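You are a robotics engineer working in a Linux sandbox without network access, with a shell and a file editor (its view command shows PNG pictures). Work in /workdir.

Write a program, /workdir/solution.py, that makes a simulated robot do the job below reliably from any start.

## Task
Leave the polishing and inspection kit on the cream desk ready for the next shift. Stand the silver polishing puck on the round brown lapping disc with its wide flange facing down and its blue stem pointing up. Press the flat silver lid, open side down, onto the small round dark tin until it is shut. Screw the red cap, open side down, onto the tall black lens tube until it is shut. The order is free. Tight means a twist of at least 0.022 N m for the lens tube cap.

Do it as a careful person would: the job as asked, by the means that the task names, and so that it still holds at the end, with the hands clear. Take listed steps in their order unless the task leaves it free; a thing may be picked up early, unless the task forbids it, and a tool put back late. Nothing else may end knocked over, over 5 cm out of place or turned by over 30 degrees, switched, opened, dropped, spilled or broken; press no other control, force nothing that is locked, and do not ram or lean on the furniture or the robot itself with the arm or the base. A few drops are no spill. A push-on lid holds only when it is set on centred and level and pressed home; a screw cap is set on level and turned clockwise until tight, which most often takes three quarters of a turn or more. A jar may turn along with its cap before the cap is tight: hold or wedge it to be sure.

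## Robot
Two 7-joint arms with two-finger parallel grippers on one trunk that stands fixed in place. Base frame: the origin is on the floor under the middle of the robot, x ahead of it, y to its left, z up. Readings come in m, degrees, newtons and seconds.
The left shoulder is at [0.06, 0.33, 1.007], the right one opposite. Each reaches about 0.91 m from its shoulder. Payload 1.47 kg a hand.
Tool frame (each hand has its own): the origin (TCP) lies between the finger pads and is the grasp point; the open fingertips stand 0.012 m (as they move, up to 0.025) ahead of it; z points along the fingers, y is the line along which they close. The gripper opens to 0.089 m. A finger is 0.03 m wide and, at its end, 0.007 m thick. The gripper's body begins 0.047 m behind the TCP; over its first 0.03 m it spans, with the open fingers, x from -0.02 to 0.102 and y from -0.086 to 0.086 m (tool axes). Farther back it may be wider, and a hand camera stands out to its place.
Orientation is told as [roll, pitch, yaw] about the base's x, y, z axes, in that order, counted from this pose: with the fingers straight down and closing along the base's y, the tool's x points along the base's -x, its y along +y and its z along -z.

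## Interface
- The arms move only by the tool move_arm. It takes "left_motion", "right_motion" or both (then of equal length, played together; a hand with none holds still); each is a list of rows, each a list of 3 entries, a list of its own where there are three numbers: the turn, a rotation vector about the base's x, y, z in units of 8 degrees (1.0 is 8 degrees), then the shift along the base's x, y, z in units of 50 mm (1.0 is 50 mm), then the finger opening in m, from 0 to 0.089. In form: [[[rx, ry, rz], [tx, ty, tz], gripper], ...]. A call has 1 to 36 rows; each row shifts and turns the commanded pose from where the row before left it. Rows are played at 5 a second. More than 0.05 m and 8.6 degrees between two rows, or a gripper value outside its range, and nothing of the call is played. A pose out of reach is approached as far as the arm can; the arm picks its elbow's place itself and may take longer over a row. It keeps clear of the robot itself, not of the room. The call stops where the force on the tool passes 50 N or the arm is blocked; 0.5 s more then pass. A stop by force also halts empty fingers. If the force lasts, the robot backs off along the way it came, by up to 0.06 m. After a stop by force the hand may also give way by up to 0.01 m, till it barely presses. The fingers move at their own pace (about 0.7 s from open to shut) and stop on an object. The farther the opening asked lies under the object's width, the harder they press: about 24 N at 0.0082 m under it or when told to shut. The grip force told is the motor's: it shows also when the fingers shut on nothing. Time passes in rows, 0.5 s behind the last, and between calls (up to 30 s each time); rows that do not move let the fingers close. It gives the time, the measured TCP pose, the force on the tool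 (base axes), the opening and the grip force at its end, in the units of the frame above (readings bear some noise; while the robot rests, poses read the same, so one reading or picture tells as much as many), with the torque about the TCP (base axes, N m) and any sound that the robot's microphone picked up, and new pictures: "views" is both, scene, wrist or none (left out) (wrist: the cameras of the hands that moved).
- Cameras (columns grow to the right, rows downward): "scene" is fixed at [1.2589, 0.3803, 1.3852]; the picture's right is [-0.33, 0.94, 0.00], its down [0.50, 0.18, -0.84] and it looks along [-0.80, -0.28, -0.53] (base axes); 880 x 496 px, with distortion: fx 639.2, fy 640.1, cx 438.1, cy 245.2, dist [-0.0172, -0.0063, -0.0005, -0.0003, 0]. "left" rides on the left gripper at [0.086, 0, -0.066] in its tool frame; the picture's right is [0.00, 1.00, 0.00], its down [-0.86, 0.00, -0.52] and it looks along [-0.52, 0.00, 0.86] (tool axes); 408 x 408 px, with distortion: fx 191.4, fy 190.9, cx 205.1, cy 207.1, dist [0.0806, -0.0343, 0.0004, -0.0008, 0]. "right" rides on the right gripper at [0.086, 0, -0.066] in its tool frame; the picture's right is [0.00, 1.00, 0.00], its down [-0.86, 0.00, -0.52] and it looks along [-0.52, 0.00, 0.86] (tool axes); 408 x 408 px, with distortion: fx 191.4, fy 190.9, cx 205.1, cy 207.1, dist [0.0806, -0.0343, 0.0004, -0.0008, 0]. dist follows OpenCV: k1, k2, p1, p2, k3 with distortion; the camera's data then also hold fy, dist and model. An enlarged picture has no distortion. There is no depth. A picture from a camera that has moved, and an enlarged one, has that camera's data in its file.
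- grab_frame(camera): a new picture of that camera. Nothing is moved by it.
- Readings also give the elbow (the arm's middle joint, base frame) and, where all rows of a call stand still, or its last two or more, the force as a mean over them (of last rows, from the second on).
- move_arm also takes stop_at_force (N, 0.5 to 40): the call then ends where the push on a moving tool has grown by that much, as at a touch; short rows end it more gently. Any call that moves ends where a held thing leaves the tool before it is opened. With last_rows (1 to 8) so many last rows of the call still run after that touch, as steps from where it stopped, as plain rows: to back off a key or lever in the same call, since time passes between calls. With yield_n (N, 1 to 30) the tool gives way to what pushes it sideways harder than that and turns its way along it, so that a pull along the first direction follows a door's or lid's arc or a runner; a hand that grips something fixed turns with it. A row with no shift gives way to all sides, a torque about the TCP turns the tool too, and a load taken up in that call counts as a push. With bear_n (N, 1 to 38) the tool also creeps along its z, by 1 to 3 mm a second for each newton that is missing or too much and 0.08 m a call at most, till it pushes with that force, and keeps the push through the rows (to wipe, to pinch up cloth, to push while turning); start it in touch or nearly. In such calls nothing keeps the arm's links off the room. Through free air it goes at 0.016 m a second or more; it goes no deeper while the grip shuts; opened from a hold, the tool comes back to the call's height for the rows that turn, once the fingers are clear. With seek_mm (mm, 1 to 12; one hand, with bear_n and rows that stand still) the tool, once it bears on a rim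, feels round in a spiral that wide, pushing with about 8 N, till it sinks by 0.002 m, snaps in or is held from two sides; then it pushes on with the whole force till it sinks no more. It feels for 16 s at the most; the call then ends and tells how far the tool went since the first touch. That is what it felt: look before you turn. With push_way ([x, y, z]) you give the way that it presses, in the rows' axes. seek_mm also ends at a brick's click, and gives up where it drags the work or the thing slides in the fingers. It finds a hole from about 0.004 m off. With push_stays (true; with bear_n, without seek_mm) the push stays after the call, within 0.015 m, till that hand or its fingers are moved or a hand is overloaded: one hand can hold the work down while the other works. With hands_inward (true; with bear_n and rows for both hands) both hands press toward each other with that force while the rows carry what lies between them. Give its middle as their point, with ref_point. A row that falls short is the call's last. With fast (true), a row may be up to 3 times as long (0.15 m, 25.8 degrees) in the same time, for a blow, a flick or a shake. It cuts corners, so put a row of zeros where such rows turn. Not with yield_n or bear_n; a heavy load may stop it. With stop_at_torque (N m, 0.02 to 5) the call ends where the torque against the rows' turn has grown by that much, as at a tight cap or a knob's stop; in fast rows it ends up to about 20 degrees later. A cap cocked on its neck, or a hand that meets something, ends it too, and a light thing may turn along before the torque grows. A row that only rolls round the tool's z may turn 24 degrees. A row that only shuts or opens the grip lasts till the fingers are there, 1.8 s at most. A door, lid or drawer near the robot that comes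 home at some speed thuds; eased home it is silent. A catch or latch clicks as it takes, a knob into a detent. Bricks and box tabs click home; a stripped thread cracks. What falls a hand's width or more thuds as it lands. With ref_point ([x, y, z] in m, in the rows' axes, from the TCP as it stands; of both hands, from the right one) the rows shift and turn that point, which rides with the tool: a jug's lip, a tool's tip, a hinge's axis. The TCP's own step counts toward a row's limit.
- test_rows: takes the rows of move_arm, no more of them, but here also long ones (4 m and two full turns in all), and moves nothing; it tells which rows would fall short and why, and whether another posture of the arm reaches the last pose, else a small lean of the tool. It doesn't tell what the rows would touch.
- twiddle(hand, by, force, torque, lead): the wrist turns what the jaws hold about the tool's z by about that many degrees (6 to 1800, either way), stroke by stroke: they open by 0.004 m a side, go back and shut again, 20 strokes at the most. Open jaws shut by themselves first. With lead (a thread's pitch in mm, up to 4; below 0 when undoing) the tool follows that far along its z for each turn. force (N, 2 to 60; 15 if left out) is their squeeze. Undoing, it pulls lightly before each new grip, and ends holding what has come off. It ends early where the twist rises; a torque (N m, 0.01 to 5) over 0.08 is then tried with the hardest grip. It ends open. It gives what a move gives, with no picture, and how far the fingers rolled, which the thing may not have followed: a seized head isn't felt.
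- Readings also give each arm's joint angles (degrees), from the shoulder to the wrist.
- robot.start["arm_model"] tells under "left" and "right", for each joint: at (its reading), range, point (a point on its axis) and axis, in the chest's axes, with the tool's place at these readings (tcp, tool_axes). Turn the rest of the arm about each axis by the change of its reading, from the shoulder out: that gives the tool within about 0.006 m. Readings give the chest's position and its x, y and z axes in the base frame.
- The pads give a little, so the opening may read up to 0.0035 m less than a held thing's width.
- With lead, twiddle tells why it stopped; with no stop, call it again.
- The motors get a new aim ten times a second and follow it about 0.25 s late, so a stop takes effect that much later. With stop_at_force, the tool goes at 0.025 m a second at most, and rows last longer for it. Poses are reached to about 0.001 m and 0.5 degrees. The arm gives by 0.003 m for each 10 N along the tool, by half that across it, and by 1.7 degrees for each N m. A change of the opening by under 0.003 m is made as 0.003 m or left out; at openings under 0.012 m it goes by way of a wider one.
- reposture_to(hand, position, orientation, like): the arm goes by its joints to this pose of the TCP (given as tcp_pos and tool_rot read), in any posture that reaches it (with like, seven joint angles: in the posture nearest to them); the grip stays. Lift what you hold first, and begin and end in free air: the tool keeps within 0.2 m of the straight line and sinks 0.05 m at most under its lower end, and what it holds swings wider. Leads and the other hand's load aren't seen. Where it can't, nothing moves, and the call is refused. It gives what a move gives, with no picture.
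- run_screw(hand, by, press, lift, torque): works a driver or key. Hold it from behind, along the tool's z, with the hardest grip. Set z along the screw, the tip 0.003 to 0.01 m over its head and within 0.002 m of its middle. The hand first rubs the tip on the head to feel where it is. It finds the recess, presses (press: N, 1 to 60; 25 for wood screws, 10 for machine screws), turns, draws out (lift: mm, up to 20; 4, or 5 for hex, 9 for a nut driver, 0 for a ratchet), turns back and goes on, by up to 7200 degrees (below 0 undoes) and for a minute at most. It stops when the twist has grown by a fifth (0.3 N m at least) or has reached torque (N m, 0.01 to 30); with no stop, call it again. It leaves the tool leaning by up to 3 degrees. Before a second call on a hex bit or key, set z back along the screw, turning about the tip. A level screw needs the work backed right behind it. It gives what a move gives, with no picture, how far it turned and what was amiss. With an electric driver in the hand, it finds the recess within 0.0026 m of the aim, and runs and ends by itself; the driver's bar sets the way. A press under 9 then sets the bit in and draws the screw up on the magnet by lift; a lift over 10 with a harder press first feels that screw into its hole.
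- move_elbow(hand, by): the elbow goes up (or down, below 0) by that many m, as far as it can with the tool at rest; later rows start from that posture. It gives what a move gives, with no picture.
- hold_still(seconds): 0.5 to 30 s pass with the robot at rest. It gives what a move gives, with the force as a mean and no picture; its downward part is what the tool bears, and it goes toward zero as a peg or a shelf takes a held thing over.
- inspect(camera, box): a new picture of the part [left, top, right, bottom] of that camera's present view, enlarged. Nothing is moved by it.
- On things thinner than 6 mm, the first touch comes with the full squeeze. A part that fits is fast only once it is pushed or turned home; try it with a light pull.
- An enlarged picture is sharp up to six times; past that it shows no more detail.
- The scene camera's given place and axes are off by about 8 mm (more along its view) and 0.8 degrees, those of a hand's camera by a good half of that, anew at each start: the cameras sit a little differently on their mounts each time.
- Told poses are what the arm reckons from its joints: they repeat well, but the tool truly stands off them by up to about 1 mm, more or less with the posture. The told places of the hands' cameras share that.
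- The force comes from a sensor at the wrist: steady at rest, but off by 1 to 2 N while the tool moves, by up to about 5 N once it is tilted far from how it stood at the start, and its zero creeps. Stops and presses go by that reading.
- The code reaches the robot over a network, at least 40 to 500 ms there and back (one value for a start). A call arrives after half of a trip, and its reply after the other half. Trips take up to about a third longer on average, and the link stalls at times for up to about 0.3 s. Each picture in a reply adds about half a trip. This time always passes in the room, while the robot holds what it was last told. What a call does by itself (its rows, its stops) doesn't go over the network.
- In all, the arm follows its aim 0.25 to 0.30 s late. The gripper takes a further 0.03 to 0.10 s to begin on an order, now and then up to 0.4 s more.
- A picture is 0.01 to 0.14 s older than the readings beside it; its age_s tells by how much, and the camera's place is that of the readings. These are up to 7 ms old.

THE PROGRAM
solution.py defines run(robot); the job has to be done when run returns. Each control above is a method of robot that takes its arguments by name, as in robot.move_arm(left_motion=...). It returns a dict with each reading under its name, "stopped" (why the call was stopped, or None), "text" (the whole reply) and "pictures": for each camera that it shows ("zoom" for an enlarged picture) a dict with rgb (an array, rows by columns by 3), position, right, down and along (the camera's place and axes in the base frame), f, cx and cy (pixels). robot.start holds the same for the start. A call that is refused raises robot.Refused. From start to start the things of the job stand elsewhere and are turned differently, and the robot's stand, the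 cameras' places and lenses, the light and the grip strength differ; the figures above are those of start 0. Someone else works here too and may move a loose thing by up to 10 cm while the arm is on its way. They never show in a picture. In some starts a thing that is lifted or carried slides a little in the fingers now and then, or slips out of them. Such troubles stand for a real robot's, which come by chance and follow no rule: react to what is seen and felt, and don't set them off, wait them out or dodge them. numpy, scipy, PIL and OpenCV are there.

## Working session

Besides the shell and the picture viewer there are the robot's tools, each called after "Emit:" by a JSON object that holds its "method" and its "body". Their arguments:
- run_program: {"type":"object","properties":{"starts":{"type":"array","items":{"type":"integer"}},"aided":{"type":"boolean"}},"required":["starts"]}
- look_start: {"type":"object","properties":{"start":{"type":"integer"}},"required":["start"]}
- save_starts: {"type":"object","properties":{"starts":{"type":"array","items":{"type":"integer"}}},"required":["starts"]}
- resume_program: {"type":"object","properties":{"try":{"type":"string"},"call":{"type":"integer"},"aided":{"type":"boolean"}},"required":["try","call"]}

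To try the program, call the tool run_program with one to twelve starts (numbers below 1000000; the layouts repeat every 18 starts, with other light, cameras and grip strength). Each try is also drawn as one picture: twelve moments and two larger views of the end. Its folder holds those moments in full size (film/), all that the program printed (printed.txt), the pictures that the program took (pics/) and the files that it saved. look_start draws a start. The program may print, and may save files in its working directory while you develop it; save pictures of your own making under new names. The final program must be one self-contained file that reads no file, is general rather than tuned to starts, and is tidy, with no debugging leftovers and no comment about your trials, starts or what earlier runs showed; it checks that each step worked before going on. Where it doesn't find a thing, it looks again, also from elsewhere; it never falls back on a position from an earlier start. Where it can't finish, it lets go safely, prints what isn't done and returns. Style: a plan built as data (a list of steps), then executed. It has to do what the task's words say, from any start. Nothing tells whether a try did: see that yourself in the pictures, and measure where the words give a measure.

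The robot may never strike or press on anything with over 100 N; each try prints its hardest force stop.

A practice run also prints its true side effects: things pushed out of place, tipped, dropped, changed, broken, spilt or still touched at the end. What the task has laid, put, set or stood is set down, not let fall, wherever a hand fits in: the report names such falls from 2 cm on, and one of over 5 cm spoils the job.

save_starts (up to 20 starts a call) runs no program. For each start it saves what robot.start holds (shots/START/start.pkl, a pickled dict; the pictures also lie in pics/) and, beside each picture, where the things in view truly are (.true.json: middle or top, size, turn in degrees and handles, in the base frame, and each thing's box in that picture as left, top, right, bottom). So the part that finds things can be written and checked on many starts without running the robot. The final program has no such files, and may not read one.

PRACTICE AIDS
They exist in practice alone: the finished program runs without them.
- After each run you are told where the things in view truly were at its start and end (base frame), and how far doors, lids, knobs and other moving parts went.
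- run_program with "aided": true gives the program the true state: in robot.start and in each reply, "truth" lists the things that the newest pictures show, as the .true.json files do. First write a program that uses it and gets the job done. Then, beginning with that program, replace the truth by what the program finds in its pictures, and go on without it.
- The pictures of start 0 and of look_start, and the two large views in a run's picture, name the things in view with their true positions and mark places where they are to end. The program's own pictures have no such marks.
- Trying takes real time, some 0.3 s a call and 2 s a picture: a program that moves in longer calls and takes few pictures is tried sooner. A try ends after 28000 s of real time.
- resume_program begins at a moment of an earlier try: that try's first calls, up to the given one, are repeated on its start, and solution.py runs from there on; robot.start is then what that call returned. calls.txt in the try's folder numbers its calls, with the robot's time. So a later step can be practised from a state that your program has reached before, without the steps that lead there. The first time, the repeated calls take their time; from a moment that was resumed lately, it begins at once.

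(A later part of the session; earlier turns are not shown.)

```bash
    for rise, detour in itertools.product((0, 0.02, 0.05, 0.09, 0.13), (False, True)):
        first, last = (hand.drawn_in(at_height(pose, lowest + rise)) for pose in (hand.pose, goal))
        back = [np.r_[min(pose[0], 0.47), pose[1:]] for pose in (first, last)]
        waypoints = [first, *back, last, goal] if detour else [first, last, goal]
        least = min(room(*leg) for leg in itertools.pairwise([hand.pose, *waypoints]))
        if least > MARGIN:
            return waypoints
        best = max(best, (least, waypoints), key=lambda option: option[0])
    if best[1] is None:
        raise Trouble("no clear way was found")
    return best[1]
E
cat > src/60_job.py <<'E'


# ------------------------------------------------------------------------------------ the job

class Job:
    """Carries out the steps of a plan with both hands."""

    def __init__(self, robot, plan):
        self.robot, self.pending = robot, list(plan)
        self.hands = [Hand(robot, name) for name in SIDES]
        self.desk = Desk()
        self.surveyed = False

    def run(self):
        for hand in self.hands:
            self.unfold(hand)
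        for _ in range(ROUNDS):
            for step in list(self.pending):
                try:
                    self.perform(step)
                    self.pending.remove(step)
                    print(f"done: {step.words}")
                except (Trouble, self.robot.Refused) as trouble:
                    print(f"trouble while trying to {step.words}: {trouble}")
                    if isinstance(trouble, Missing) and trouble.name in self.desk.places:
                        self.desk.doubts.append((trouble.name, self.desk.places[trouble.name]))
                    self.surveyed = False
                for hand in self.hands:
                    self.clear(hand)
        for step in self.pending:
            print(f"not done: {step.words}")

    def perform(self, step):
        if not self.surveyed:
            self.survey()
        for name in (step.thing, step.onto):
            if name not in self.desk.places:
                raise Trouble(f"the {name} was not found")
        hand, pose = self.choose_grip(step)
        self.pick(hand, step.thing, pose)
        self.set_on(hand, step.onto)
        getattr(self, step.finish)(hand, step)

    # Getting about

    def unfold(self, hand):
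        """Lifts a hand from wherever it starts and turns its camera outward."""
        hand.play(between(hand.pose, np.r_[min(hand.tcp[0], 0.45), hand.tcp[1], 1.12, hand.pose[3:]], 0.035))
        hand.play(between(hand.pose, np.r_[0.42, 0.36 * hand.side, 1.17, hand.pose[3:]], 0.035))
        hand.repose(hand.ready_pose(PARK * hand.side))

    def parked(self, hand):
        return np.linalg.norm(hand.ready_pose(PARK * hand.side)[:3] - hand.tcp) < 0.01

    def go(self, hand, goal):
        """Takes a hand to a pose: high above the small things if empty, as low as can be if not."""
        if self.parked(hand):
            hand.repose(hand.ready_pose(hand.bearing(goal)))
        lowest = goal[2] if hand.load else self.desk.height + TRANSIT
        held = [hand.load.name] if hand.load else []
        hand.move(*route(self.desk.obstacles(*held), hand, goal, lowest))

    def hover(self, hand, pose):
        """Goes to this pose, or as far above it as leaves room all round."""
        obstacles = self.desk.obstacles(*([hand.load.name] if hand.load else []))
        options = [hand.drawn_in(shifted(pose, rise * UP)) for rise in np.arange(0, 0.12, 0.01)]
        self.go(hand, next((option for option in options
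                            if clearance(obstacles, hand, option, hand.gap, hand.load) > MARGIN), options[-1]))

    def clear(self, hand):
        """Puts back what a hand still holds and parks it."""
        for _ in range(3):
            try:
                if hand.load:
                    self.put_back(hand)
                if not self.parked(hand):
                    self.go(hand, hand.ready_pose(hand.bearing(hand.tcp)))
                    hand.repose(hand.ready_pose(PARK * hand.side))
                return
            except (Trouble, self.robot.Refused) as trouble:
                print(f"trouble while clearing the {hand.name} hand: {trouble}")
                self.surveyed = False

    # Finding the things

    def survey(self):
        """Sweeps both cameras over the desk; each is calibrated the first time."""
        wanted = [name for step in self.pending for name in (step.thing, step.onto)]
        sweeps = [self.sweep(hand) for hand in self.hands]
        self.desk.digest(sweeps, wanted)
        if any(hand.mount is None for hand in self.hands):
            for hand in self.hands:
                if hand.mount is None:
                    self.calibrate(hand)
            self.desk.digest([self.sweep(hand) for hand in self.hands], wanted)
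        self.surveyed = True

    def sweep(self, hand):
        stations = [np.array([0.43 + 0.06 * (k % 2), hand.side * (0.02 + 0.07 * k), 1.19, 0, 48]) for k in range(8)]
        hand.opening, views = 0.0, []
        hand.repose(hand.ready_pose(hand.bearing(stations[0])))
        for station in stations:
            hand.move(station)
            views.append(View(hand.picture(), hand))
        hand.move(hand.ready_pose(PARK * hand.side))
        return views

    def calibrate(self, hand):
        """Looks at the most accessible thing from several sides to learn the camera's true mount."""
        obstacles, options = self.desk.obstacles(), []
        for (name, foot), middle in itertools.product(self.desk.places.items(), (0, -40, 40)):
            poses = [pose_for(foot + SHAPES[name].height * UP, offset, hand.bearing(foot) + middle + swing, tilt)
                     for swing, tilt, offset in CALIBRATION_VIEWS]
            poses = [pose for pose in poses if hand.reaches(pose) and clearance(obstacles, hand, pose, 0.05) > 0.03]
            merit = len(poses) - 1.5 * (name in ("disc", "tube")) - np.linalg.norm(foot - hand.shoulder)
            options.append((merit, name, poses))
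        _, name, poses = max(options, key=lambda option: option[0], default=(0, None, []))
        if len(poses) < 4:
            raise Trouble(f"the {hand.name} camera has nothing to be calibrated on")
        hand.grip(0.05)
        sightings, foot = [], self.desk.places[name]
        for pose in poses:
            self.go(hand, pose)
            sightings.append(hand.measure(name, foot, 0.028, 0.008, 0.02))
            foot = np.mean([sighting.foot for sighting in sightings], 0)
        self.desk.height = hand.calibrate(name, sightings)[2]
        self.clear(hand)

    def locate(self, hand, name):
        """Measures a thing at its known place from close by, and notes where it is."""
        self.desk.places[name] = hand.measure(name, self.desk.places[name]).foot
        return self.desk.places[name]

    # Taking and setting down

    def choose_grip(self, step):
        """The hand and pose that take the thing so that it can also be set on its target."""
        grip, best = GRIPS[step.thing], (-np.inf, None, None)
        source, target = self.desk.places[step.thing], self.top_of(step.onto)
        at_source, at_target = self.desk.obstacles(step.thing), self.desk.obstacles(step.thing, step.onto)
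        for hand, tilt in itertools.product(self.hands, grip.tilts):
            merit, pose = best_stance(at_source, hand, source, grip.offset(tilt), tilt, grip.opening)
            merit += best_stance(at_target, hand, target, grip.offset(tilt), tilt, grip.opening)[0]
            merit -= np.linalg.norm(target - hand.shoulder)
            best = max(best, (merit, hand, pose), key=lambda option: option[0])
        if best[1] is None:
            raise Trouble(f"no grip takes the {step.thing} to the {step.onto}")
        return best[1:]

    def top_of(self, name):
        return self.desk.places[name] + SHAPES[name].height * UP

    def pick(self, hand, name, pose):
        grip, (heading, tilt) = GRIPS[name], pose[3:]
        hand.grip(grip.opening)
        self.hover(hand, shifted(pose, HOVER * UP))
        foot = self.locate(hand, name)
        pose = pose_for(foot, grip.offset(tilt), heading, tilt)
        hand.move(hand.drawn_in(at_height(pose, hand.tcp[2])))
        hand.move(shifted(pose, 0.004 * UP), guarded=True)
        if grip.feels_desk:
            touch = foot[2] + tip_ahead(hand.gap) * np.cos(np.radians(tilt)) + 0.016 * abs(np.sin(np.radians(tilt)))
            hand.touch_down(touch + 0.004, touch - 0.005)
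            pose[2] += hand.tcp[2] - touch
        hand.settle(pose)
        self.close_on(hand, name, foot)

    def close_on(self, hand, name, foot):
        hand.grip(0.0)
        if abs(hand.gap - GRIPS[name].width) > 0.004:
            hand.grip(GRIPS[name].opening)
            raise Trouble(f"the fingers did not close on the {name}")
        offset = (foot - hand.tcp) @ hand.axes * [1, 0, 1]
        hand.load = Load(name, offset, hand.pose)

    def check_load(self, hand):
        """Measures how the held thing sits in the fingers. Returns the tilt that makes it level."""
        load = hand.load
        sighting = hand.measure(load.name, hand.tcp + hand.axes @ load.offset, 0.01, 0.003, 0.1)
        load.offset = (sighting.foot - hand.tcp) @ hand.axes
        lean = np.degrees(sighting.lean @ heading_way(hand.pose[3])[:2])
        return hand.pose[4] + (lean if abs(lean) > 1.5 else 0)

    def set_on(self, hand, onto):
        """Carries the held thing to its target, aims by sight and lowers it until it touches."""
        name, tilt = hand.load.name, hand.pose[4]
        _, pose = best_stance(self.desk.obstacles(name, onto), hand, self.top_of(onto), hand.load.offset,
                              tilt, GRIPS[name].opening)
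        if pose is None:
            raise Trouble(f"there is no room for the hand at the {onto}")
        heading = pose[3]
        self.hover(hand, shifted(pose, 0.015 * UP - 0.045 * heading_way(heading)))
        self.locate(hand, onto)
        tilt = self.check_load(hand)
        seat = self.top_of(onto) + GRIPS[name].seat * UP
        pose = pose_for(seat, hand.load.offset, heading, tilt)
        hand.move(hand.drawn_in(at_height(pose, hand.tcp[2])))
        hand.move(shifted(pose, 0.005 * UP), guarded=True)
        tilt = self.check_load(hand)
        pose = pose_for(seat, hand.load.offset, heading, tilt)
        hand.settle(shifted(pose, 0.004 * UP))
        hand.touch_down(pose[2] + 0.004, pose[2] - 0.005)
        self.desk.places[name] = seat

    def release(self, hand):
        name, hand.load = hand.load.name, None
        hand.grip(GRIPS[name].opening)

    def put_back(self, hand):
        origin = hand.load.origin
        self.hover(hand, shifted(origin, 0.03 * UP))
        hand.move(at_height(origin, hand.tcp[2]))
        hand.play(between(hand.pose, shifted(origin, -0.01 * UP), 0.002), stop_at_force=3)
        self.release(hand)

    def offset_from(self, hand, step, rise):
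        """Lifts the open hand and measures how far the thing stands from its target's middle."""
        hand.move(hand.drawn_in(shifted(hand.pose, rise * UP)))
        return self.locate(hand, step.thing) - self.top_of(step.onto)

    # Finishing a step

    def leave(self, hand, step):
        """Lets go of the thing and checks that it stands upright on its target."""
        self.release(hand)
        if np.linalg.norm(self.offset_from(hand, step, HOVER)) > 0.02:
            raise Trouble(f"the {step.thing} does not stand on the {step.onto}")

    def press(self, hand, step):
        """Lets go of the lid and presses its middle with the shut fingers until it snaps."""
        gripped, load = hand.pose, hand.load
        self.release(hand)
        if np.linalg.norm(self.offset_from(hand, step, 0.02)[:2]) > 0.002:
            self.take_off(hand, load, gripped)
        hand.grip(0.0)
        heading, tilt = gripped[3:]
        tip = [-0.016 * np.sign(tilt) * (abs(tilt) > 1), 0, tip_ahead(0)]
        pose = pose_for(self.top_of(step.thing), tip, heading, tilt)
        hand.settle(shifted(pose, 0.005 * UP))
        hand.touch_down(pose[2] + 0.005, pose[2] - 0.005)
        shut = False
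        for force in (24, 31, 38):
            reply = hand.play([hand.pose] * 15, bear_n=force, push_way=[0, 0, -1])
            if "snap" in reply["text"]:
                shut = True
                break
        hand.move(shifted(hand.pose, 0.04 * UP))
        hand.grip(GRIPS[step.thing].opening)
        self.locate(hand, step.thing)
        if not shut:
            self.take_off(hand, load, gripped)

    def take_off(self, hand, load, gripped):
        """Grips a thing again that did not seat on its target, so that it can be put back."""
        foot = self.desk.places[load.name]
        hand.settle(at_height(pose_for(foot, load.offset, *gripped[3:]), hand.tcp[2]))
        hand.move(at_height(hand.pose, gripped[2]), guarded=True)
        self.close_on(hand, load.name, foot)
        hand.load.origin = load.origin
        raise Trouble(f"the {load.name} did not seat")

    def screw(self, hand, step):
        """Turns the cap clockwise in strokes, bearing down so that the desk holds the tube."""
        obstacles = self.desk.obstacles(step.thing, step.onto)
        load, tilt, first = hand.load, hand.pose[4], hand.tcp[2]
        axis = hand.tcp + hand.axes @ load.offset

        def at(heading):
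            return at_height(pose_for(axis, load.offset, heading, tilt), hand.tcp[2])

        def last_free(heading, way):
            while hand.reaches(at(heading + way)) and clearance(obstacles, hand, at(heading + way), 0.05) > MARGIN:
                heading += way
            return heading

        low, high = last_free(hand.pose[3], -5), last_free(hand.pose[3], 5)
        turned = 0
        for _ in range(12):
            start = hand.pose[3]
            hand.play([hand.pose] * 8, bear_n=BEAR, push_way=[0, 0, -1])
            headings = np.linspace(start, low, int((start - low) / 8) + 2)[1:]
            poses = [at(heading) - at(start) + hand.pose for heading in headings]
            reply = hand.play(poses, bear_n=BEAR, push_way=[0, 0, -1], stop_at_torque=0.035)
            turned += start - hand.pose[3]
            height = hand.tcp[2]
            hand.move(shifted(hand.pose, 0.0005 * BEAR * UP))
            self.release(hand)
            if reply["stopped"] or turned > 720:
                break
            hand.settle(at_height(at(hand.pose[3]), height))
            hand.move(*[at(heading) for heading in np.linspace(hand.pose[3], high, int((high - low) / 7) + 2)[1:]])
            hand.settle(at_height(at(high), height))
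            self.close_on(hand, load.name, axis)
            hand.load = load
        self.offset_from(hand, step, 0.03)


def run(robot):
    Job(robot, PLAN).run()
E
python - <<'E'
p='/workdir/src/10_head.py'; s=open(p).read()
a=s.index('UP = np'); b=s.index('def ramp(')
s=s[:a]+'''

@dataclass(frozen=True)
class Step:
    """Take `thing`, set it on `onto`, and end with the Job method named by `finish`."""
    words: str
    thing: str
    onto: str
    finish: str


PLAN = [
    Step("press the lid onto the tin", "lid", "tin", "press"),
    Step("screw the cap onto the lens tube", "cap", "tube", "screw"),
    Step("stand the puck on the lapping disc", "puck", "disc", "leave"),
]


@dataclass(frozen=True)
class Shape:
    """A round thing: cylinders (radius, foot, top), edges that show (radius, height), the radius
    of an open mouth, and the share of its edges that a picture has to bear out."""
    solids: tuple
    rings: tuple
    mouth: float = 0.0
    support: float = 0.7

    @property
    def radius(self):
        return max(solid[0] for solid in self.solids)

    @property
    def height(self):
        return max(solid[2] for solid in self.solids)


SHAPES = {
    "puck": Shape(((0.0207, 0.0, 0.0079), (0.0073, 0.0079, 0.0432)), ((0.0207, 0.0079), (0.007, 0.0432))),
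    "disc": Shape(((0.0605, 0.0, 0.004),), ((0.0607, 0.0), (0.0605, 0.004)), support=0.55),
    "lid": Shape(((0.0199, 0.0, 0.005),), ((0.0199, 0.005),)),
    "tin": Shape(((0.01985, 0.001, 0.016),),
                 ((0.01985, 0.001), (0.01985, 0.016), (0.0173, 0.016), (0.0162, 0.0104)), mouth=0.0171),
    "cap": Shape(((0.0175, 0.0012, 0.01115),), ((0.01765, 0.0012), (0.0175, 0.01115))),
    "tube": Shape(((0.0149, 0.0, 0.1),), ((0.0149, 0.0), (0.01495, 0.1), (0.01235, 0.1))),
}


@dataclass(frozen=True)
class Grip:
    """How a thing is held: its width, the opening to approach with, the fingertips' height over
    its foot, how high its foot comes to rest over its target, and the tilts the tool may have."""
    width: float
    opening: float
    tips: float
    seat: float
    tilts: tuple

    @property
    def feels_desk(self):
        """Whether the tips go so low that the desk has to be found by touch."""
        return self.tips < 0.005

    def offset(self, tilt):
        """The held thing's foot in the tool frame; tilted fingers hold it near their low corner."""
        aside, sin, cos = np.clip(tilt / 1000, -0.008, 0.008), np.sin(np.radians(tilt)), np.cos(np.radians(tilt))
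        below = self.tips + (0.016 - abs(aside)) * abs(sin)
        return np.array([-aside - below * sin, 0, tip_ahead(self.width) + below * cos])


GRIPS = {
    "lid": Grip(0.0408, 0.054, 0.0006, 0.001, (0, 5, -5, 10, 15)),
    "cap": Grip(0.0348, 0.048, 0.002, 0.002, (0, 6, -6, 12, 18, 25)),
    "puck": Grip(0.0145, 0.032, 0.014, 0.0, (0, 10, 20, 30, 40, 48)),
}

UP = np.array([0.0, 0.0, 1.0])
TOOL_DOWN = np.diag([-1.0, 1.0, -1.0])
SIDES = {"left": 1, "right": -1}
ROUNDS = 6          # tries for each step
PARK = 25           # bearing from the shoulder, outward, at which an idle hand waits
HOVER = 0.06        # height over a grip from which a thing is measured
TRANSIT = 0.16      # height of an empty hand's TCP over the desk while it travels
MARGIN = 0.012      # room that a travelling hand keeps
BEAR = 12           # newtons on the cap while it is turned

# The hand behind the palm, as (low corner, high corner) in the tool frame: housing, its side box,
# the wrist, the camera and its bracket.
HAND_BOXES = np.array([
    ((-0.033, -0.052, -0.15), (0.037, 0.052, -0.08)),
    ((-0.056, -0.018, -0.119), (-0.03, 0.018, -0.083)),
    ((-0.04, -0.053, -0.29), (0.04, 0.04, -0.12)),
    ((0.072, -0.024, -0.1), (0.11, 0.024, -0.064)),
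    ((0.03, -0.024, -0.125), (0.09, 0.024, -0.088)),
])

# Swing of the heading, tilt, and where the thing's top lies in the tool frame.
CALIBRATION_VIEWS = (
    (0, 25, (0.02, 0.0, 0.22)),
    (-80, 0, (0.0, 0.0, 0.15)),
    (-40, 25, (0.07, -0.05, 0.15)),
    (0, 0, (0.0, 0.0, 0.08)),
    (40, 0, (0.05, 0.06, 0.15)),
    (80, 0, (0.0, 0.0, 0.15)),
)


class Trouble(Exception):
    """Something did not go as expected; the step has to look again and start over."""


class Missing(Trouble):
    """A thing is not to be seen where it was expected."""

    def __init__(self, name):
        super().__init__(f"the {name} is not where it was expected")
        self.name = name


# ----------------------------------------------------------------------------------- geometry
# A pose is (x, y, z, heading, tilt): the TCP, the direction in which the camera stands out from
# the fingers, and how far the fingers lean from straight down toward that direction.

'''+s[b:]
s=s.replace('''def tip_ahead(''','''def axes_of(pose):
    return tool_axes(0, pose[4], pose[3] + 180)


def heading_way(heading):
    return np.array([np.cos(np.radians(heading)), np.sin(np.radians(heading)), 0.0])


def pose_for(point, offset, heading, tilt):
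    """The pose that brings a point of the tool frame, `offset`, to `point`."""
    return np.r_[point - tool_axes(0, tilt, heading + 180) @ offset, heading, tilt]


def shifted(pose, shift):
    return np.r_[pose[:3] + shift, pose[3:]]


def at_height(pose, z):
    return np.r_[pose[:2], z, pose[3:]]


def between(start, goal, pace):
    """Poses from start (left out) to goal, at most `pace` and 7.5 degrees apart."""
    count = max(np.linalg.norm((goal - start)[:3]) / pace, np.linalg.norm((goal - start)[3:]) / 7.5)
    return list(np.linspace(start, goal, int(count) + 2)[1:])


def surface_points(shape, grown=0.0):
    """Points on the walls of a thing that stands at the origin."""
    ring = np.array([heading_way(angle) for angle in range(0, 360, 15)])
    return np.vstack([(radius + grown) * ring + z * UP for radius, foot, top in shape.solids
                      for z in np.linspace(foot, top, int((top - foot) / 0.01) + 2)])


def tip_ahead(''')
s=s.replace("from scipy.spatial.transform import Rotation\n\n\n\n","from scipy.spatial.transform import Rotation\n\n\n")
open(p,'w').write(s)

p='/workdir/src/20_view.py'; s=open(p).read()
a=s.index('    def __init__(self, picture, tcp'); b=s.index('    def project(')
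s=s[:a]+'''    def __init__(self, picture, hand):
        rgb, f = picture["rgb"], picture["f"]
        self.K = np.array([[f, 0, picture["cx"]], [0, picture.get("fy", f), picture["cy"]], [0, 0, 1.0]])
        free = np.full(rgb.shape[:2], 255, np.uint8)
        if "dist" in picture:
            rgb, free = (cv2.undistort(a, self.K, np.array(picture["dist"], float)) for a in (rgb, free))
        self.log, self.free = np.log(rgb.astype(np.float32) + 20), free == 255
        u, _, vt = np.linalg.svd([picture["right"], picture["down"], picture["along"]])
        self.R, self.origin = u @ vt, np.array(picture["position"], float)
        if hand.mount is not None:
            self.origin = self.origin + self.R.T @ hand.mount[:3]
            self.R = turn(hand.mount[3:]).T @ self.R
        margin = 0.007 if hand.mount is None else 0.0012
        for low, high in finger_boxes(hand.gap):
            corners = np.array(list(itertools.product(*zip(low - margin, high + margin))))
            self.cover(hand.tcp + corners @ hand.axes.T)

    def cover(self, points):
        """Masks out what a convex body with these corners hides."""
        pixels = self.project(points[(points - self.origin) @ self.R[2] > 0.005])
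        self.free = cv2.fillConvexPoly(self.free.astype(np.uint8), cv2.convexHull(pixels.astype(np.int32)), 0) > 0

'''+s[b:]
s=s.replace('def desk_height(cloud):\n    """The lowest level at which many edges lie."""','def commonest_level(cloud):\n    """The height at which most edges lie, which is about that of the desk."""')
s=s.replace('class Plan2D','class TopView')
a=s.index('    def find(self')
s=s[:a]+'''    def find(self, name, doubts):
        """The score and the foot of a thing's likeliest place; doubted places count for less."""
        cells = self.CORNER + np.indices(self.SIZE).transpose(1, 2, 0) * self.CELL
        score = self.score(name) * ramp(-cells[..., 0], -1.0, -0.85)
        for place in doubts:
            score[np.linalg.norm(cells - place[:2], axis=2) < 0.02] *= 0.7
        best = np.unravel_index(score.argmax(), score.shape)
        patches, _ = ndimage.label(score >= 0.85 * score[best])
        return float(score[best]), np.append(cells[patches == patches[best]].mean(0), self.desk)
'''
open(p,'w').write(s)
p='/workdir/src/30_fit.py'; s=open(p).read()
s=s.replace('''    """Where a thing's foot is, how its axis leans (x and y per unit of height), and how well it fits."""
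    foot: np.ndarray
''','''    """A thing in a view: its axis' ends, its lean toward x and y (radians), and how well it fits."""
    view: View
    foot: np.ndarray
    top: np.ndarray
''')
s=s.replace('''    DEBUG.update(points=points, found=found, normals=normals, weights=weights, state=state)
    return Sighting(state[:3], state[3:], float(support))
DEBUG = {}
''','''    return Sighting(view, state[:3], place_on(shape.height * UP, state), state[3:], float(support))
''')
open(p,'w').write(s)
E
cat > dev/wrap.py <<'E'


# ======== development wrapper ========
import pickle as _pk, time as _tm, sys as _sys, traceback as _tb
_log = open("log.txt", "w")
_N = {'puck':'polishing puck','disc':'lapping disc','tin':'gel tin','lid':'gel tin lid','tube':'extra long lens tube','cap':'lens tube cap'}
_T = {}; _S = {'n': 0, 'clock': 0, 'fits': 0, 'digests': 0}
def _f(a, k=1, d=1): return '[' + ' '.join(f'{x*k:.{d}f}' for x in np.ravel(a)) + ']'
def L(*a): print(*a, file=_log, flush=True)
_print = print
class _Robot:
    def __init__(s, r):
        s.r = r; s.start = r.start; s.Refused = r.Refused; s.note(r.start)
    def note(s, o):
        for t in o.get('truth') or []:
            old = _T.get(t['name'])
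            if old and 'centre' in t and np.linalg.norm(np.subtract(old['centre'], t['centre'])) > 0.02 and t['name'] not in (_N['lid'], _N['cap']): L('   TRUTH moved', t['name'], old['centre'], t['centre'])
            _T[t['name']] = t
    def __getattr__(s, k):
        def call(**kw):
            o = getattr(s.r, k)(**kw); _S['n'] += 1; s.note(o)
            if k in ('move_arm', 'reposture_to', 'hold_still'):
                h = kw.get('hand') or ('left' if 'left_motion' in kw else 'right')
                fr = _sys._getframe(1); names = []
                while fr and len(names) < 4:
                    if fr.f_code.co_name not in ('play', '<listcomp>', 'call', 'w'): names.append(fr.f_code.co_name)
                    fr = fr.f_back
                opt = {a: b for a, b in kw.items() if a.startswith(('stop', 'bear'))}
                L(_S['n'], f"{o['clock']:.0f}s", h[0], '<'.join(names[:3]), len(kw.get(h + '_motion', [])), *opt.values(), _f(o[h+'_tcp_pos'], 1000), _f(o[h+'_tool_rot']), 'F', _f(o[h+'_ft_force']), 'Tz', o[h+'_wrist_torque'][2], 'g', round(o[h+'_finger_gap']*1000, 1), 'j3/7', *[round(o[h+'_joint angles'][i]) for i in (2, 6)], (o['stopped'] or '')[:50], *[l[:160] for l in o['text'].split('\n') if l and not l.startswith(('left', 'right', 'chest', 'clock', 'stop', 'truth', 'pic'))])
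            return o
        return call
_fit = fit_shape
def fit_shape(view, shape, guess, *a):
    r = _fit(view, shape, guess, *a); name = [n for n in SHAPES if SHAPES[n] is shape][0]; _S['fits'] += 1
    t = _T.get(_N[name]); st = np.r_[r.foot, r.lean]
    L('   FIT', _S['fits'], name, _f(r.foot, 1000, 2), 'd', _f(r.foot - guess, 1000, 2), 'lean', _f(np.degrees(r.lean)), f'sup {r.support:.2f}', *(['true', t['centre'][:2], t['foot_top_z'][0], t['tilt']] if t else []))
    im = (np.exp(view.log) - 20).clip(0, 255); im[~view.free] = im[~view.free] * 0.7 + [0, 0, 60]; im = im.clip(0, 255).astype(np.uint8)
    for p in view.project(place_on(visible_edges(shape, st, view.origin)[0], st)): cv2.circle(im, tuple(p.round().astype(int).tolist()), 1, (0, 255, 0), -1)
    cv2.imwrite(f"fit{_S['fits']:02d}_{name}.jpg", im[..., ::-1])
    _pk.dump((dict(vars(view), log=(np.exp(view.log) - 20).round().astype(np.uint8)), name, guess, a), open(f"fit{_S['fits']:02d}.pkl", 'wb'))
    return r
_digest = Desk.digest
def _dg(s, sweeps, wanted):
    t = _tm.process_time(); _digest(s, sweeps, wanted); _S['digests'] += 1
    L('   DIGEST', f'{_tm.process_time()-t:.0f}s desk {s.height:.4f}', len(s.clutter), {n: _f(p[:2], 1000, 0) + (' e' + _f(p[:2] - _T[_N[n]]['centre'][:2], 1000, 0) if _N[n] in _T else '') for n, p in s.places.items()})
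    _pk.dump(([[dict(vars(v), log=(np.exp(v.log) - 20).round().astype(np.uint8)) for v in vs] for vs in sweeps], wanted, vars(s)), open(f"digest{_S['digests']}.pkl", 'wb'))
Desk.digest = _dg
_cal = Hand.calibrate
def _cl(s, name, sightings):
    r = _cal(s, name, sightings); L('   MOUNT', s.name, name, _f(s.mount[:3], 1000), _f(s.mount[3:], 1, 2), 'foot', _f(r, 1000, 2)); return r
Hand.calibrate = _cl
_cg = Job.choose_grip
def _c(s, step):
    t = _tm.process_time(); h, p = _cg(s, step)
    L('   GRIP', step.thing, h.name, _f(p[3:]), f'bearing {h.bearing(p):.0f} room', round(1000 * clearance(s.desk.obstacles(step.thing), h, p, GRIPS[step.thing].opening), 1), f'{_tm.process_time()-t:.1f}s'); return h, p
Job.choose_grip = _c
def print(*a, **k):
    if 'file' in k: return _print(*a, **k)
    _print(*a); L('PRINT', *a)
_run = run
def run(robot):
    t = _tm.time(); _run(_Robot(robot)); L('real', round(_tm.time() - t), 'cpu', round(_tm.process_time()))
E
cat > dev/dev.sh <<'E'
cd /workdir; cat src/*.py > dev/sol.py; cat src/*.py dev/wrap.py > solution.py; python -c "import ast;ast.parse(open('/workdir/solution.py').read())"
E
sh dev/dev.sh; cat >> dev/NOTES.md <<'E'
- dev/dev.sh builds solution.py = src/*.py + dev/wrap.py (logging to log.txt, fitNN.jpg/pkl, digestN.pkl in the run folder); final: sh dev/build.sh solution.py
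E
```

```text
(no output)
```

Emit:
{"method": "run_program", "body": {"starts": [13], "aided": true}}

```text
start 13: the program ran to its end; ended at 1185 s after 733 calls; force stops 0; side effects: capped tube/cap tipped; puck tipped; picture: runs/014_start13/film.png
truly, at the start (base frame, m): polishing puck middle [0.771, 0.035, 0.771], turned -42.0 degrees; lapping disc middle [0.591, 0.089, 0.752], turned 107.0 degrees; gel tin middle [0.595, -0.072, 0.758], turned -152.0 degrees; extra long lens tube middle [0.64, -0.242, 0.8], turned 100.0 degrees; lens tube cap middle [0.57, -0.387, 0.756], turned -90.0 degrees; gel tin lid middle [0.58, -0.207, 0.752], turned -90.0 degrees; lens case middle [0.655, -0.477, 0.761], turned -90.0 degrees; mounted lens middle [0.6, 0.503, 0.756], turned -90.0 degrees; stereo microscope power button middle [0.633, 0.433, 0.778], slid to -0.0 (shut 0.0, open 0.002); parts box middle [0.672, -0.598, 0.8], turned -96.0 degrees; microscope head middle [0.762, 0.363, 1.02], slid to 0.0238 (shut 0.0, open 0.024); spare lamp supply current dial middle [0.444, 0.863, 0.848], turned to 0.0 degrees (shut 0.0, open 180.0); parts box middle [0.76, -0.187, 0.775], turned -90.0 degrees; spare amplifier middle [0.62, 0.89, 1.03], turned -108.0 degrees
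truly, at the end (base frame, m): polishing puck middle [0.762, -0.028, 0.765], turned 132.0 degrees; lapping disc middle [0.558, 0.111, 0.752], turned 108.0 degrees; gel tin middle [0.595, -0.071, 0.758], turned -153.0 degrees; extra long lens tube middle [0.641, -0.24, 0.8], turned 94.0 degrees; mounted lens middle [0.6, 0.503, 0.756], turned -90.0 degrees; microscope head middle [0.762, 0.363, 1.02], slid to 0.0238 (shut 0.0, open 0.024); microscope zoom knob middle [0.786, 0.41, 1.01], turned to 0.0 degrees (shut 0.0, open 120.0); lens case middle [0.655, -0.477, 0.761], turned -90.0 degrees; lens tube cap middle [0.584, -0.277, 0.756], turned -39.0 degrees
truly, parts that move: stereo microscope power button slides from 0 (shut) to 2 (open) mm: -0 at the start, -0 to -0 on the way, -0 at the end; microscope head slides from 0 (shut) to 24 (open) mm: 23.8 at the start, 23.8 to 23.8 on the way, 23.8 at the end; spare lamp supply current dial turns from 0 (shut) to 180 (open) degrees: 0 at the start, 0 to 0 on the way, 0 at the end; microscope zoom knob turns from 0 (shut) to 120 (open) degrees: 0 at the start, 0 to 0 on the way, 0 at the end; microscope focus knob turns from 0 (shut) to 300 (open) degrees: 297.5 at the start, 297.5 to 297.5 on the way, 297.5 at the end
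trouble while trying to press the lid onto the tin: nothing was felt where a touch was due
done: screw the cap onto the lens tube
solution.py:702: RuntimeWarning: invalid value encountered in log
  merit = np.log(min(room, 0.025) + 0.001) + 25 * sight - abs(swing) / 500 - abs(tilt) / 25
trouble while trying to stand the puck on the lapping disc: the puck is not where it was expected
trouble while trying to press the lid onto the tin: nothing was felt where a touch was due
trouble while trying to stand the puck on the lapping disc: the fingers did not close on the puck
trouble while trying to press the lid onto the tin: the lid did not seat
trouble while clearing the right hand: the lid slipped out of the fingers
trouble while trying to stand the puck on the lapping disc: the puck is not where it was expected
trouble while trying to press the lid onto the tin: the lid is not where it was expected
trouble while trying to stand the puck on the lapping disc: the puck is not where it was expected
trouble while trying to press the lid onto the tin: the lid is not where it was expected
trouble while trying to stand the puck on the lapping disc: the puck is not where it was expected
trouble while trying to press the lid onto the tin: the lid is not where it was expected
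trouble while trying to stand the puck on the lapping disc: the disc is not where it was expected
not done: press the lid onto the tin
not done: stand the puck on the lapping disc
```

```bash
cd /workdir; grep -v "move<sweep\|unfold\|repose<" runs/014_start13/log.txt | cut -c1-230 | head -120
```

```text
   TRUTH moved parts box [0.672, -0.598, 0.8] [0.76, -0.187, 0.775]
   TRUTH moved parts box [0.76, -0.187, 0.775] [0.672, -0.598, 0.8]
   TRUTH moved parts box [0.672, -0.598, 0.8] [0.76, -0.187, 0.775]
   TRUTH moved parts box [0.76, -0.187, 0.775] [0.672, -0.598, 0.8]
   TRUTH moved parts box [0.672, -0.598, 0.8] [0.76, -0.187, 0.775]
   TRUTH moved parts box [0.76, -0.187, 0.775] [0.672, -0.598, 0.8]
   TRUTH moved parts box [0.672, -0.598, 0.8] [0.76, -0.187, 0.775]
   TRUTH moved parts box [0.76, -0.187, 0.775] [0.672, -0.598, 0.8]
   DIGEST 19s desk 0.7479 20809 {'lid': '[574 -209] e[-6 -2]', 'tin': '[597 -76] e[2 -4]', 'cap': '[570 -386] e[0 1]', 'tube': '[633 -245] e[-7 -3]', 'puck': '[772 32] e[1 -3]', 'disc': '[586 87] e[-5 -2]'}
43 66s l grip<calibrate<survey 2 [403.8 490.4 1077.8] [0.0 0.1 -154.8] F [-0.2 0.2 0.1] Tz 0.01 g 50.0 j3/7 -35 14 
   TRUTH moved parts box [0.672, -0.598, 0.8] [0.76, -0.187, 0.775]
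   TRUTH moved parts box [0.76, -0.187, 0.775] [0.672, -0.598, 0.8]
45 71s l move<go<calibrate 13 [508.7 -7.4 954.8] [0.0 24.9 142.8] F [0.1 0.3 -0.3] Tz -0.02 g 50.0 j3/7 4 0 
   TRUTH moved parts box [0.672, -0.598, 0.8] [0.76, -0.187, 0.775]
   TRUTH moved parts box [0.76, -0.187, 0.775] [0.672, -0.598, 0.8]
   FIT 1 tin [590.90 -75.24 747.55] d [-6.30 0.36 -0.38] lean [1.2 -0.4] sup 0.92 true [0.595, -0.072] 0.75 0
   TRUTH moved parts box [0.672, -0.598, 0.8] [0.76, -0.187, 0.775]
   TRUTH moved tied patch cord [0.918, -0.051, 0.755] [0.918, -0.251, 0.755]
   TRUTH moved parts box [0.76, -0.187, 0.775] [0.672, -0.598, 0.8]
47 76s l move<go<calibrate 15 [597.6 -75.6 914.0] [-0.1 0.4 63.1] F [0.2 0.1 0.2] Tz 0.0 g 50.0 j3/7 15 -75 
   TRUTH moved parts box [0.672, -0.598, 0.8] [0.76, -0.187, 0.775]
   TRUTH moved tied patch cord [0.918, -0.251, 0.755] [0.918, -0.051, 0.755]
   TRUTH moved tied patch cord [0.918, -0.051, 0.755] [0.918, -0.251, 0.755]
   TRUTH moved parts box [0.76, -0.187, 0.775] [0.672, -0.598, 0.8]
   FIT 2 tin [592.33 -67.81 747.41] d [1.43 7.43 -0.14] lean [-0.1 -0.0] sup 0.95 true [0.595, -0.072] 0.75 0
   TRUTH moved parts box [0.672, -0.598, 0.8] [0.76, -0.187, 0.775]
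   TRUTH moved parts box [0.76, -0.187, 0.775] [0.672, -0.598, 0.8]
   TRUTH moved tied patch cord [0.918, -0.251, 0.755] [0.918, -0.051, 0.755]
49 79s l move<go<calibrate 10 [520.1 36.4 870.7] [-0.2 24.7 102.9] F [0.1 0.3 0.0] Tz 0.0 g 50.0 j3/7 21 -72 
   TRUTH moved parts box [0.672, -0.598, 0.8] [0.76, -0.187, 0.775]
   TRUTH moved parts box [0.76, -0.187, 0.775] [0.672, -0.598, 0.8]
   FIT 3 tin [589.82 -71.86 745.59] d [-1.79 -0.34 -1.88] lean [-0.2 0.5] sup 0.91 true [0.595, -0.072] 0.75 0
   TRUTH moved parts box [0.672, -0.598, 0.8] [0.76, -0.187, 0.775]
   TRUTH moved tied patch cord [0.918, -0.051, 0.755] [0.918, -0.251, 0.755]
   TRUTH moved parts box [0.76, -0.187, 0.775] [0.672, -0.598, 0.8]
51 82s l move<go<calibrate 11 [597.1 -74.8 842.8] [0.0 0.0 142.9] F [-0.1 0.5 -0.2] Tz 0.0 g 50.0 j3/7 6 2 
   TRUTH moved parts box [0.672, -0.598, 0.8] [0.76, -0.187, 0.775]
   TRUTH moved tied patch cord [0.918, -0.251, 0.755] [0.918, -0.051, 0.755]
   TRUTH moved tied patch cord [0.918, -0.051, 0.755] [0.918, -0.251, 0.755]
   TRUTH moved parts box [0.76, -0.187, 0.775] [0.672, -0.598, 0.8]
   FIT 4 tin [589.89 -73.01 746.80] d [-1.13 -1.37 -0.05] lean [-0.1 0.2] sup 0.91 true [0.595, -0.072] 0.75 0
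   TRUTH moved parts box [0.672, -0.598, 0.8] [0.76, -0.187, 0.775]
   TRUTH moved parts box [0.76, -0.187, 0.775] [0.672, -0.598, 0.8]
   TRUTH moved tied patch cord [0.918, -0.251, 0.755] [0.918, -0.051, 0.755]
53 85s l move<go<calibrate 9 [544.4 -18.6 914.5] [0.3 0.2 -176.9] F [-0.1 0.5 -0.4] Tz 0.0 g 50.0 j3/7 -2 38 
   TRUTH moved parts box [0.672, -0.598, 0.8] [0.76, -0.187, 0.775]
   TRUTH moved parts box [0.76, -0.187, 0.775] [0.672, -0.598, 0.8]
   FIT 5 tin [591.88 -76.03 747.05] d [1.15 -4.05 0.21] lean [-0.5 0.1] sup 0.94 true [0.595, -0.072] 0.75 0
   TRUTH moved parts box [0.672, -0.598, 0.8] [0.76, -0.187, 0.775]
   TRUTH moved tied patch cord [0.918, -0.051, 0.755] [0.918, -0.251, 0.755]
   TRUTH moved parts box [0.76, -0.187, 0.775] [0.672, -0.598, 0.8]
55 88s l move<go<calibrate 8 [597.3 -75.6 914.5] [-0.3 -0.3 -137.2] F [-0.2 -0.1 -0.3] Tz 0.0 g 50.0 j3/7 -8 77 
   TRUTH moved parts box [0.672, -0.598, 0.8] [0.76, -0.187, 0.775]
   TRUTH moved tied patch cord [0.918, -0.251, 0.755] [0.918, -0.051, 0.755]
   TRUTH moved tied patch cord [0.918, -0.051, 0.755] [0.918, -0.251, 0.755]
   TRUTH moved parts box [0.76, -0.187, 0.775] [0.672, -0.598, 0.8]
   FIT 6 tin [595.41 -76.55 746.84] d [4.44 -3.76 -0.04] lean [-0.2 0.4] sup 0.94 true [0.595, -0.072] 0.75 0
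   MOUNT left tin [-3.0 -2.0 -4.9] [-0.42 -0.24 -0.34] foot [594.46 -71.70 750.35]
57 92s l move<go<clear 17 [362.2 101.2 1076.7] [0.3 0.3 143.0] F [0.0 0.2 0.1] Tz 0.0 g 50.0 j3/7 -3 1 
59 96s r grip<calibrate<survey 2 [404.3 -490.0 1077.8] [0.0 0.1 154.8] F [0.3 -0.2 0.2] Tz 0.01 g 50.0 j3/7 -35 14 
   TRUTH moved parts box [0.672, -0.598, 0.8] [0.76, -0.187, 0.775]
61 100s r move<go<calibrate 11 [459.9 -373.9 949.8] [0.0 24.8 174.0] F [0.3 -0.2 0.0] Tz 0.01 g 50.0 j3/7 2 -2 
   TRUTH moved parts box [0.76, -0.187, 0.775] [0.672, -0.598, 0.8]
   TRUTH moved parts box [0.672, -0.598, 0.8] [0.76, -0.187, 0.775]
   FIT 7 cap [564.30 -390.17 753.56] d [-6.16 -3.71 5.63] lean [-0.5 -0.0] sup 0.98 true [0.57, -0.387] 0.75 0
   TRUTH moved parts box [0.76, -0.187, 0.775] [0.672, -0.598, 0.8]
   TRUTH moved parts box [0.672, -0.598, 0.8] [0.76, -0.187, 0.775]
63 104s r move<go<calibrate 15 [570.5 -386.7 909.9] [-0.1 0.3 93.6] F [0.0 -0.1 0.4] Tz 0.01 g 50.0 j3/7 16 83 
   TRUTH moved parts box [0.76, -0.187, 0.775] [0.672, -0.598, 0.8]
   TRUTH moved parts box [0.672, -0.598, 0.8] [0.76, -0.187, 0.775]
   FIT 8 cap [566.44 -383.31 755.74] d [2.14 6.86 2.18] lean [-0.3 -0.4] sup 0.99 true [0.57, -0.387] 0.75 0
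   TRUTH moved parts box [0.76, -0.187, 0.775] [0.672, -0.598, 0.8]
65 107s r move<go<calibrate 10 [445.6 -328.9 864.4] [-0.1 24.9 133.7] F [0.1 0.2 0.0] Tz -0.02 g 50.0 j3/7 26 79 
   TRUTH moved parts box [0.672, -0.598, 0.8] [0.76, -0.187, 0.775]
   TRUTH moved parts box [0.76, -0.187, 0.775] [0.672, -0.598, 0.8]
   FIT 9 cap [563.60 -385.22 752.91] d [-1.77 1.52 -1.74] lean [-0.4 -0.1] sup 0.99 true [0.57, -0.387] 0.75 0
   TRUTH moved parts box [0.672, -0.598, 0.8] [0.76, -0.187, 0.775]
67 110s r move<go<calibrate 12 [571.4 -386.2 838.9] [-0.2 0.0 173.6] F [0.3 -0.1 0.4] Tz 0.0 g 50.0 j3/7 6 2 
   TRUTH moved parts box [0.76, -0.187, 0.775] [0.672, -0.598, 0.8]
   TRUTH moved parts box [0.672, -0.598, 0.8] [0.76, -0.187, 0.775]
   FIT 10 cap [566.90 -389.63 755.82] d [2.12 -3.39 1.76] lean [0.4 0.4] sup 0.95 true [0.57, -0.387] 0.75 0
   TRUTH moved parts box [0.76, -0.187, 0.775] [0.672, -0.598, 0.8]
   TRUTH moved parts box [0.672, -0.598, 0.8] [0.76, -0.187, 0.775]
69 113s r move<go<calibrate 10 [495.4 -363.4 909.9] [0.4 0.1 -146.1] F [0.1 -0.1 0.2] Tz 0.02 g 50.0 j3/7 8 -38 
   TRUTH moved parts box [0.76, -0.187, 0.775] [0.672, -0.598, 0.8]
   TRUTH moved parts box [0.672, -0.598, 0.8] [0.76, -0.187, 0.775]
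   FIT 11 cap [568.45 -392.72 755.46] d [3.13 -5.64 0.96] lean [0.1 0.7] sup 0.98 true [0.57, -0.387] 0.75 0
   TRUTH moved parts box [0.76, -0.187, 0.775] [0.672, -0.598, 0.8]
   TRUTH moved parts box [0.672, -0.598, 0.8] [0.76, -0.187, 0.775]
71 116s r move<go<calibrate 8 [570.5 -386.6 908.3] [-0.1 -0.4 -106.2] F [0.5 0.0 0.1] Tz 0.0 g 50.0 j3/7 8 -78 
   TRUTH moved parts box [0.76, -0.187, 0.775] [0.672, -0.598, 0.8]
   TRUTH moved parts box [0.672, -0.598, 0.8] [0.76, -0.187, 0.775]
   FIT 12 cap [572.76 -391.70 755.42] d [6.82 -3.49 0.73] lean [0.1 0.9] sup 0.98 true [0.57, -0.387] 0.75 0
   MOUNT right cap [-2.7 -5.9 2.5] [0.05 -0.19 -0.33] foot [570.34 -386.80 749.94]
   TRUTH moved parts box [0.76, -0.187, 0.775] [0.672, -0.598, 0.8]
73 120s r move<go<clear 17 [437.3 -372.9 1077.5] [-0.1 0.3 173.5] F [0.2 0.1 -0.5] Tz 0.01 g 50.0 j3/7 6 -2 
   DIGEST 16s desk 0.7499 20664 {'lid': '[580 -205] e[0 2]', 'tin': '[596 -70] e[1 2]', 'cap': '[571 -383] e[1 4]', 'tube': '[640 -241] e[-0 1]', 'puck': '[770 39] e[-1 4]', 'disc': '[592 90] e[1 1]'}
   GRIP lid right [113.5 -5.0] bearing 13 room 15.2 0.8s
111 175s r grip<pick<perform 2 [404.5 -490.2 1076.1] [0.2 0.4 154.9] F [0.3 -0.2 0.4] Tz 0.01 g 53.6 j3/7 -35 14 
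   TRUTH moved parts box [0.672, -0.598, 0.8] [0.76, -0.187, 0.775]
   TRUTH moved tied patch cord [0.918, -0.251, 0.755] [0.918, -0.051, 0.755]
   TRUTH moved parts box [0.76, -0.187, 0.775] [0.672, -0.598, 0.8]
113 183s r move<go<hover 22 [581.8 -208.6 836.1] [0.1 -5.3 -66.5] F [0.3 -0.3 0.2] Tz 0.01 g 53.6 j3/7 0 -94 
   TRUTH moved parts box [0.672, -0.598, 0.8] [0.76, -0.187, 0.775]
   TRUTH moved tied patch cord [0.918, -0.051, 0.755] [0.918, -0.251, 0.755]
   TRUTH moved tied patch cord [0.918, -0.251, 0.755] [0.918, -0.051, 0.755]
   TRUTH moved parts box [0.76, -0.187, 0.775] [0.672, -0.598, 0.8]
   FIT 13 lid [578.51 -201.47 755.66] d [-1.49 3.95 5.72] lean [-0.0 0.0] sup 0.95 true [0.58, -0.207] 0.75 0
   TRUTH moved parts box [0.672, -0.598, 0.8] [0.76, -0.187, 0.775]
   TRUTH moved tied patch cord [0.918, -0.051, 0.755] [0.918, -0.251, 0.755]
   TRUTH moved tied patch cord [0.918, -0.251, 0.755] [0.918, -0.051, 0.755]
   TRUTH moved parts box [0.76, -0.187, 0.775] [0.672, -0.598, 0.8]
115 185s r move<pick<perform 1 [579.6 -204.1 836.0] [-0.2 -4.8 -66.5] F [0.2 0.0 0.2] Tz 0.0 g 53.6 j3/7 1 -93 
   TRUTH moved parts box [0.672, -0.598, 0.8] [0.76, -0.187, 0.775]
   TRUTH moved tied patch cord [0.918, -0.051, 0.755] [0.918, -0.251, 0.755]
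   TRUTH moved tied patch cord [0.918, -0.251, 0.755] [0.918, -0.051, 0.755]
   TRUTH moved parts box [0.76, -0.187, 0.775] [0.672, -0.598, 0.8]
116 188s r move<pick<perform 11 5 [578.9 -204.2 784.8] [0.2 -4.9 -66.6] F [0.4 0.2 0.3] Tz 0.01 g 53.6 j3/7 1 -92 
   TRUTH moved parts box [0.672, -0.598, 0.8] [0.76, -0.187, 0.775]
   TRUTH moved tied patch cord [0.918, -0.051, 0.755] [0.918, -0.251, 0.755]
```

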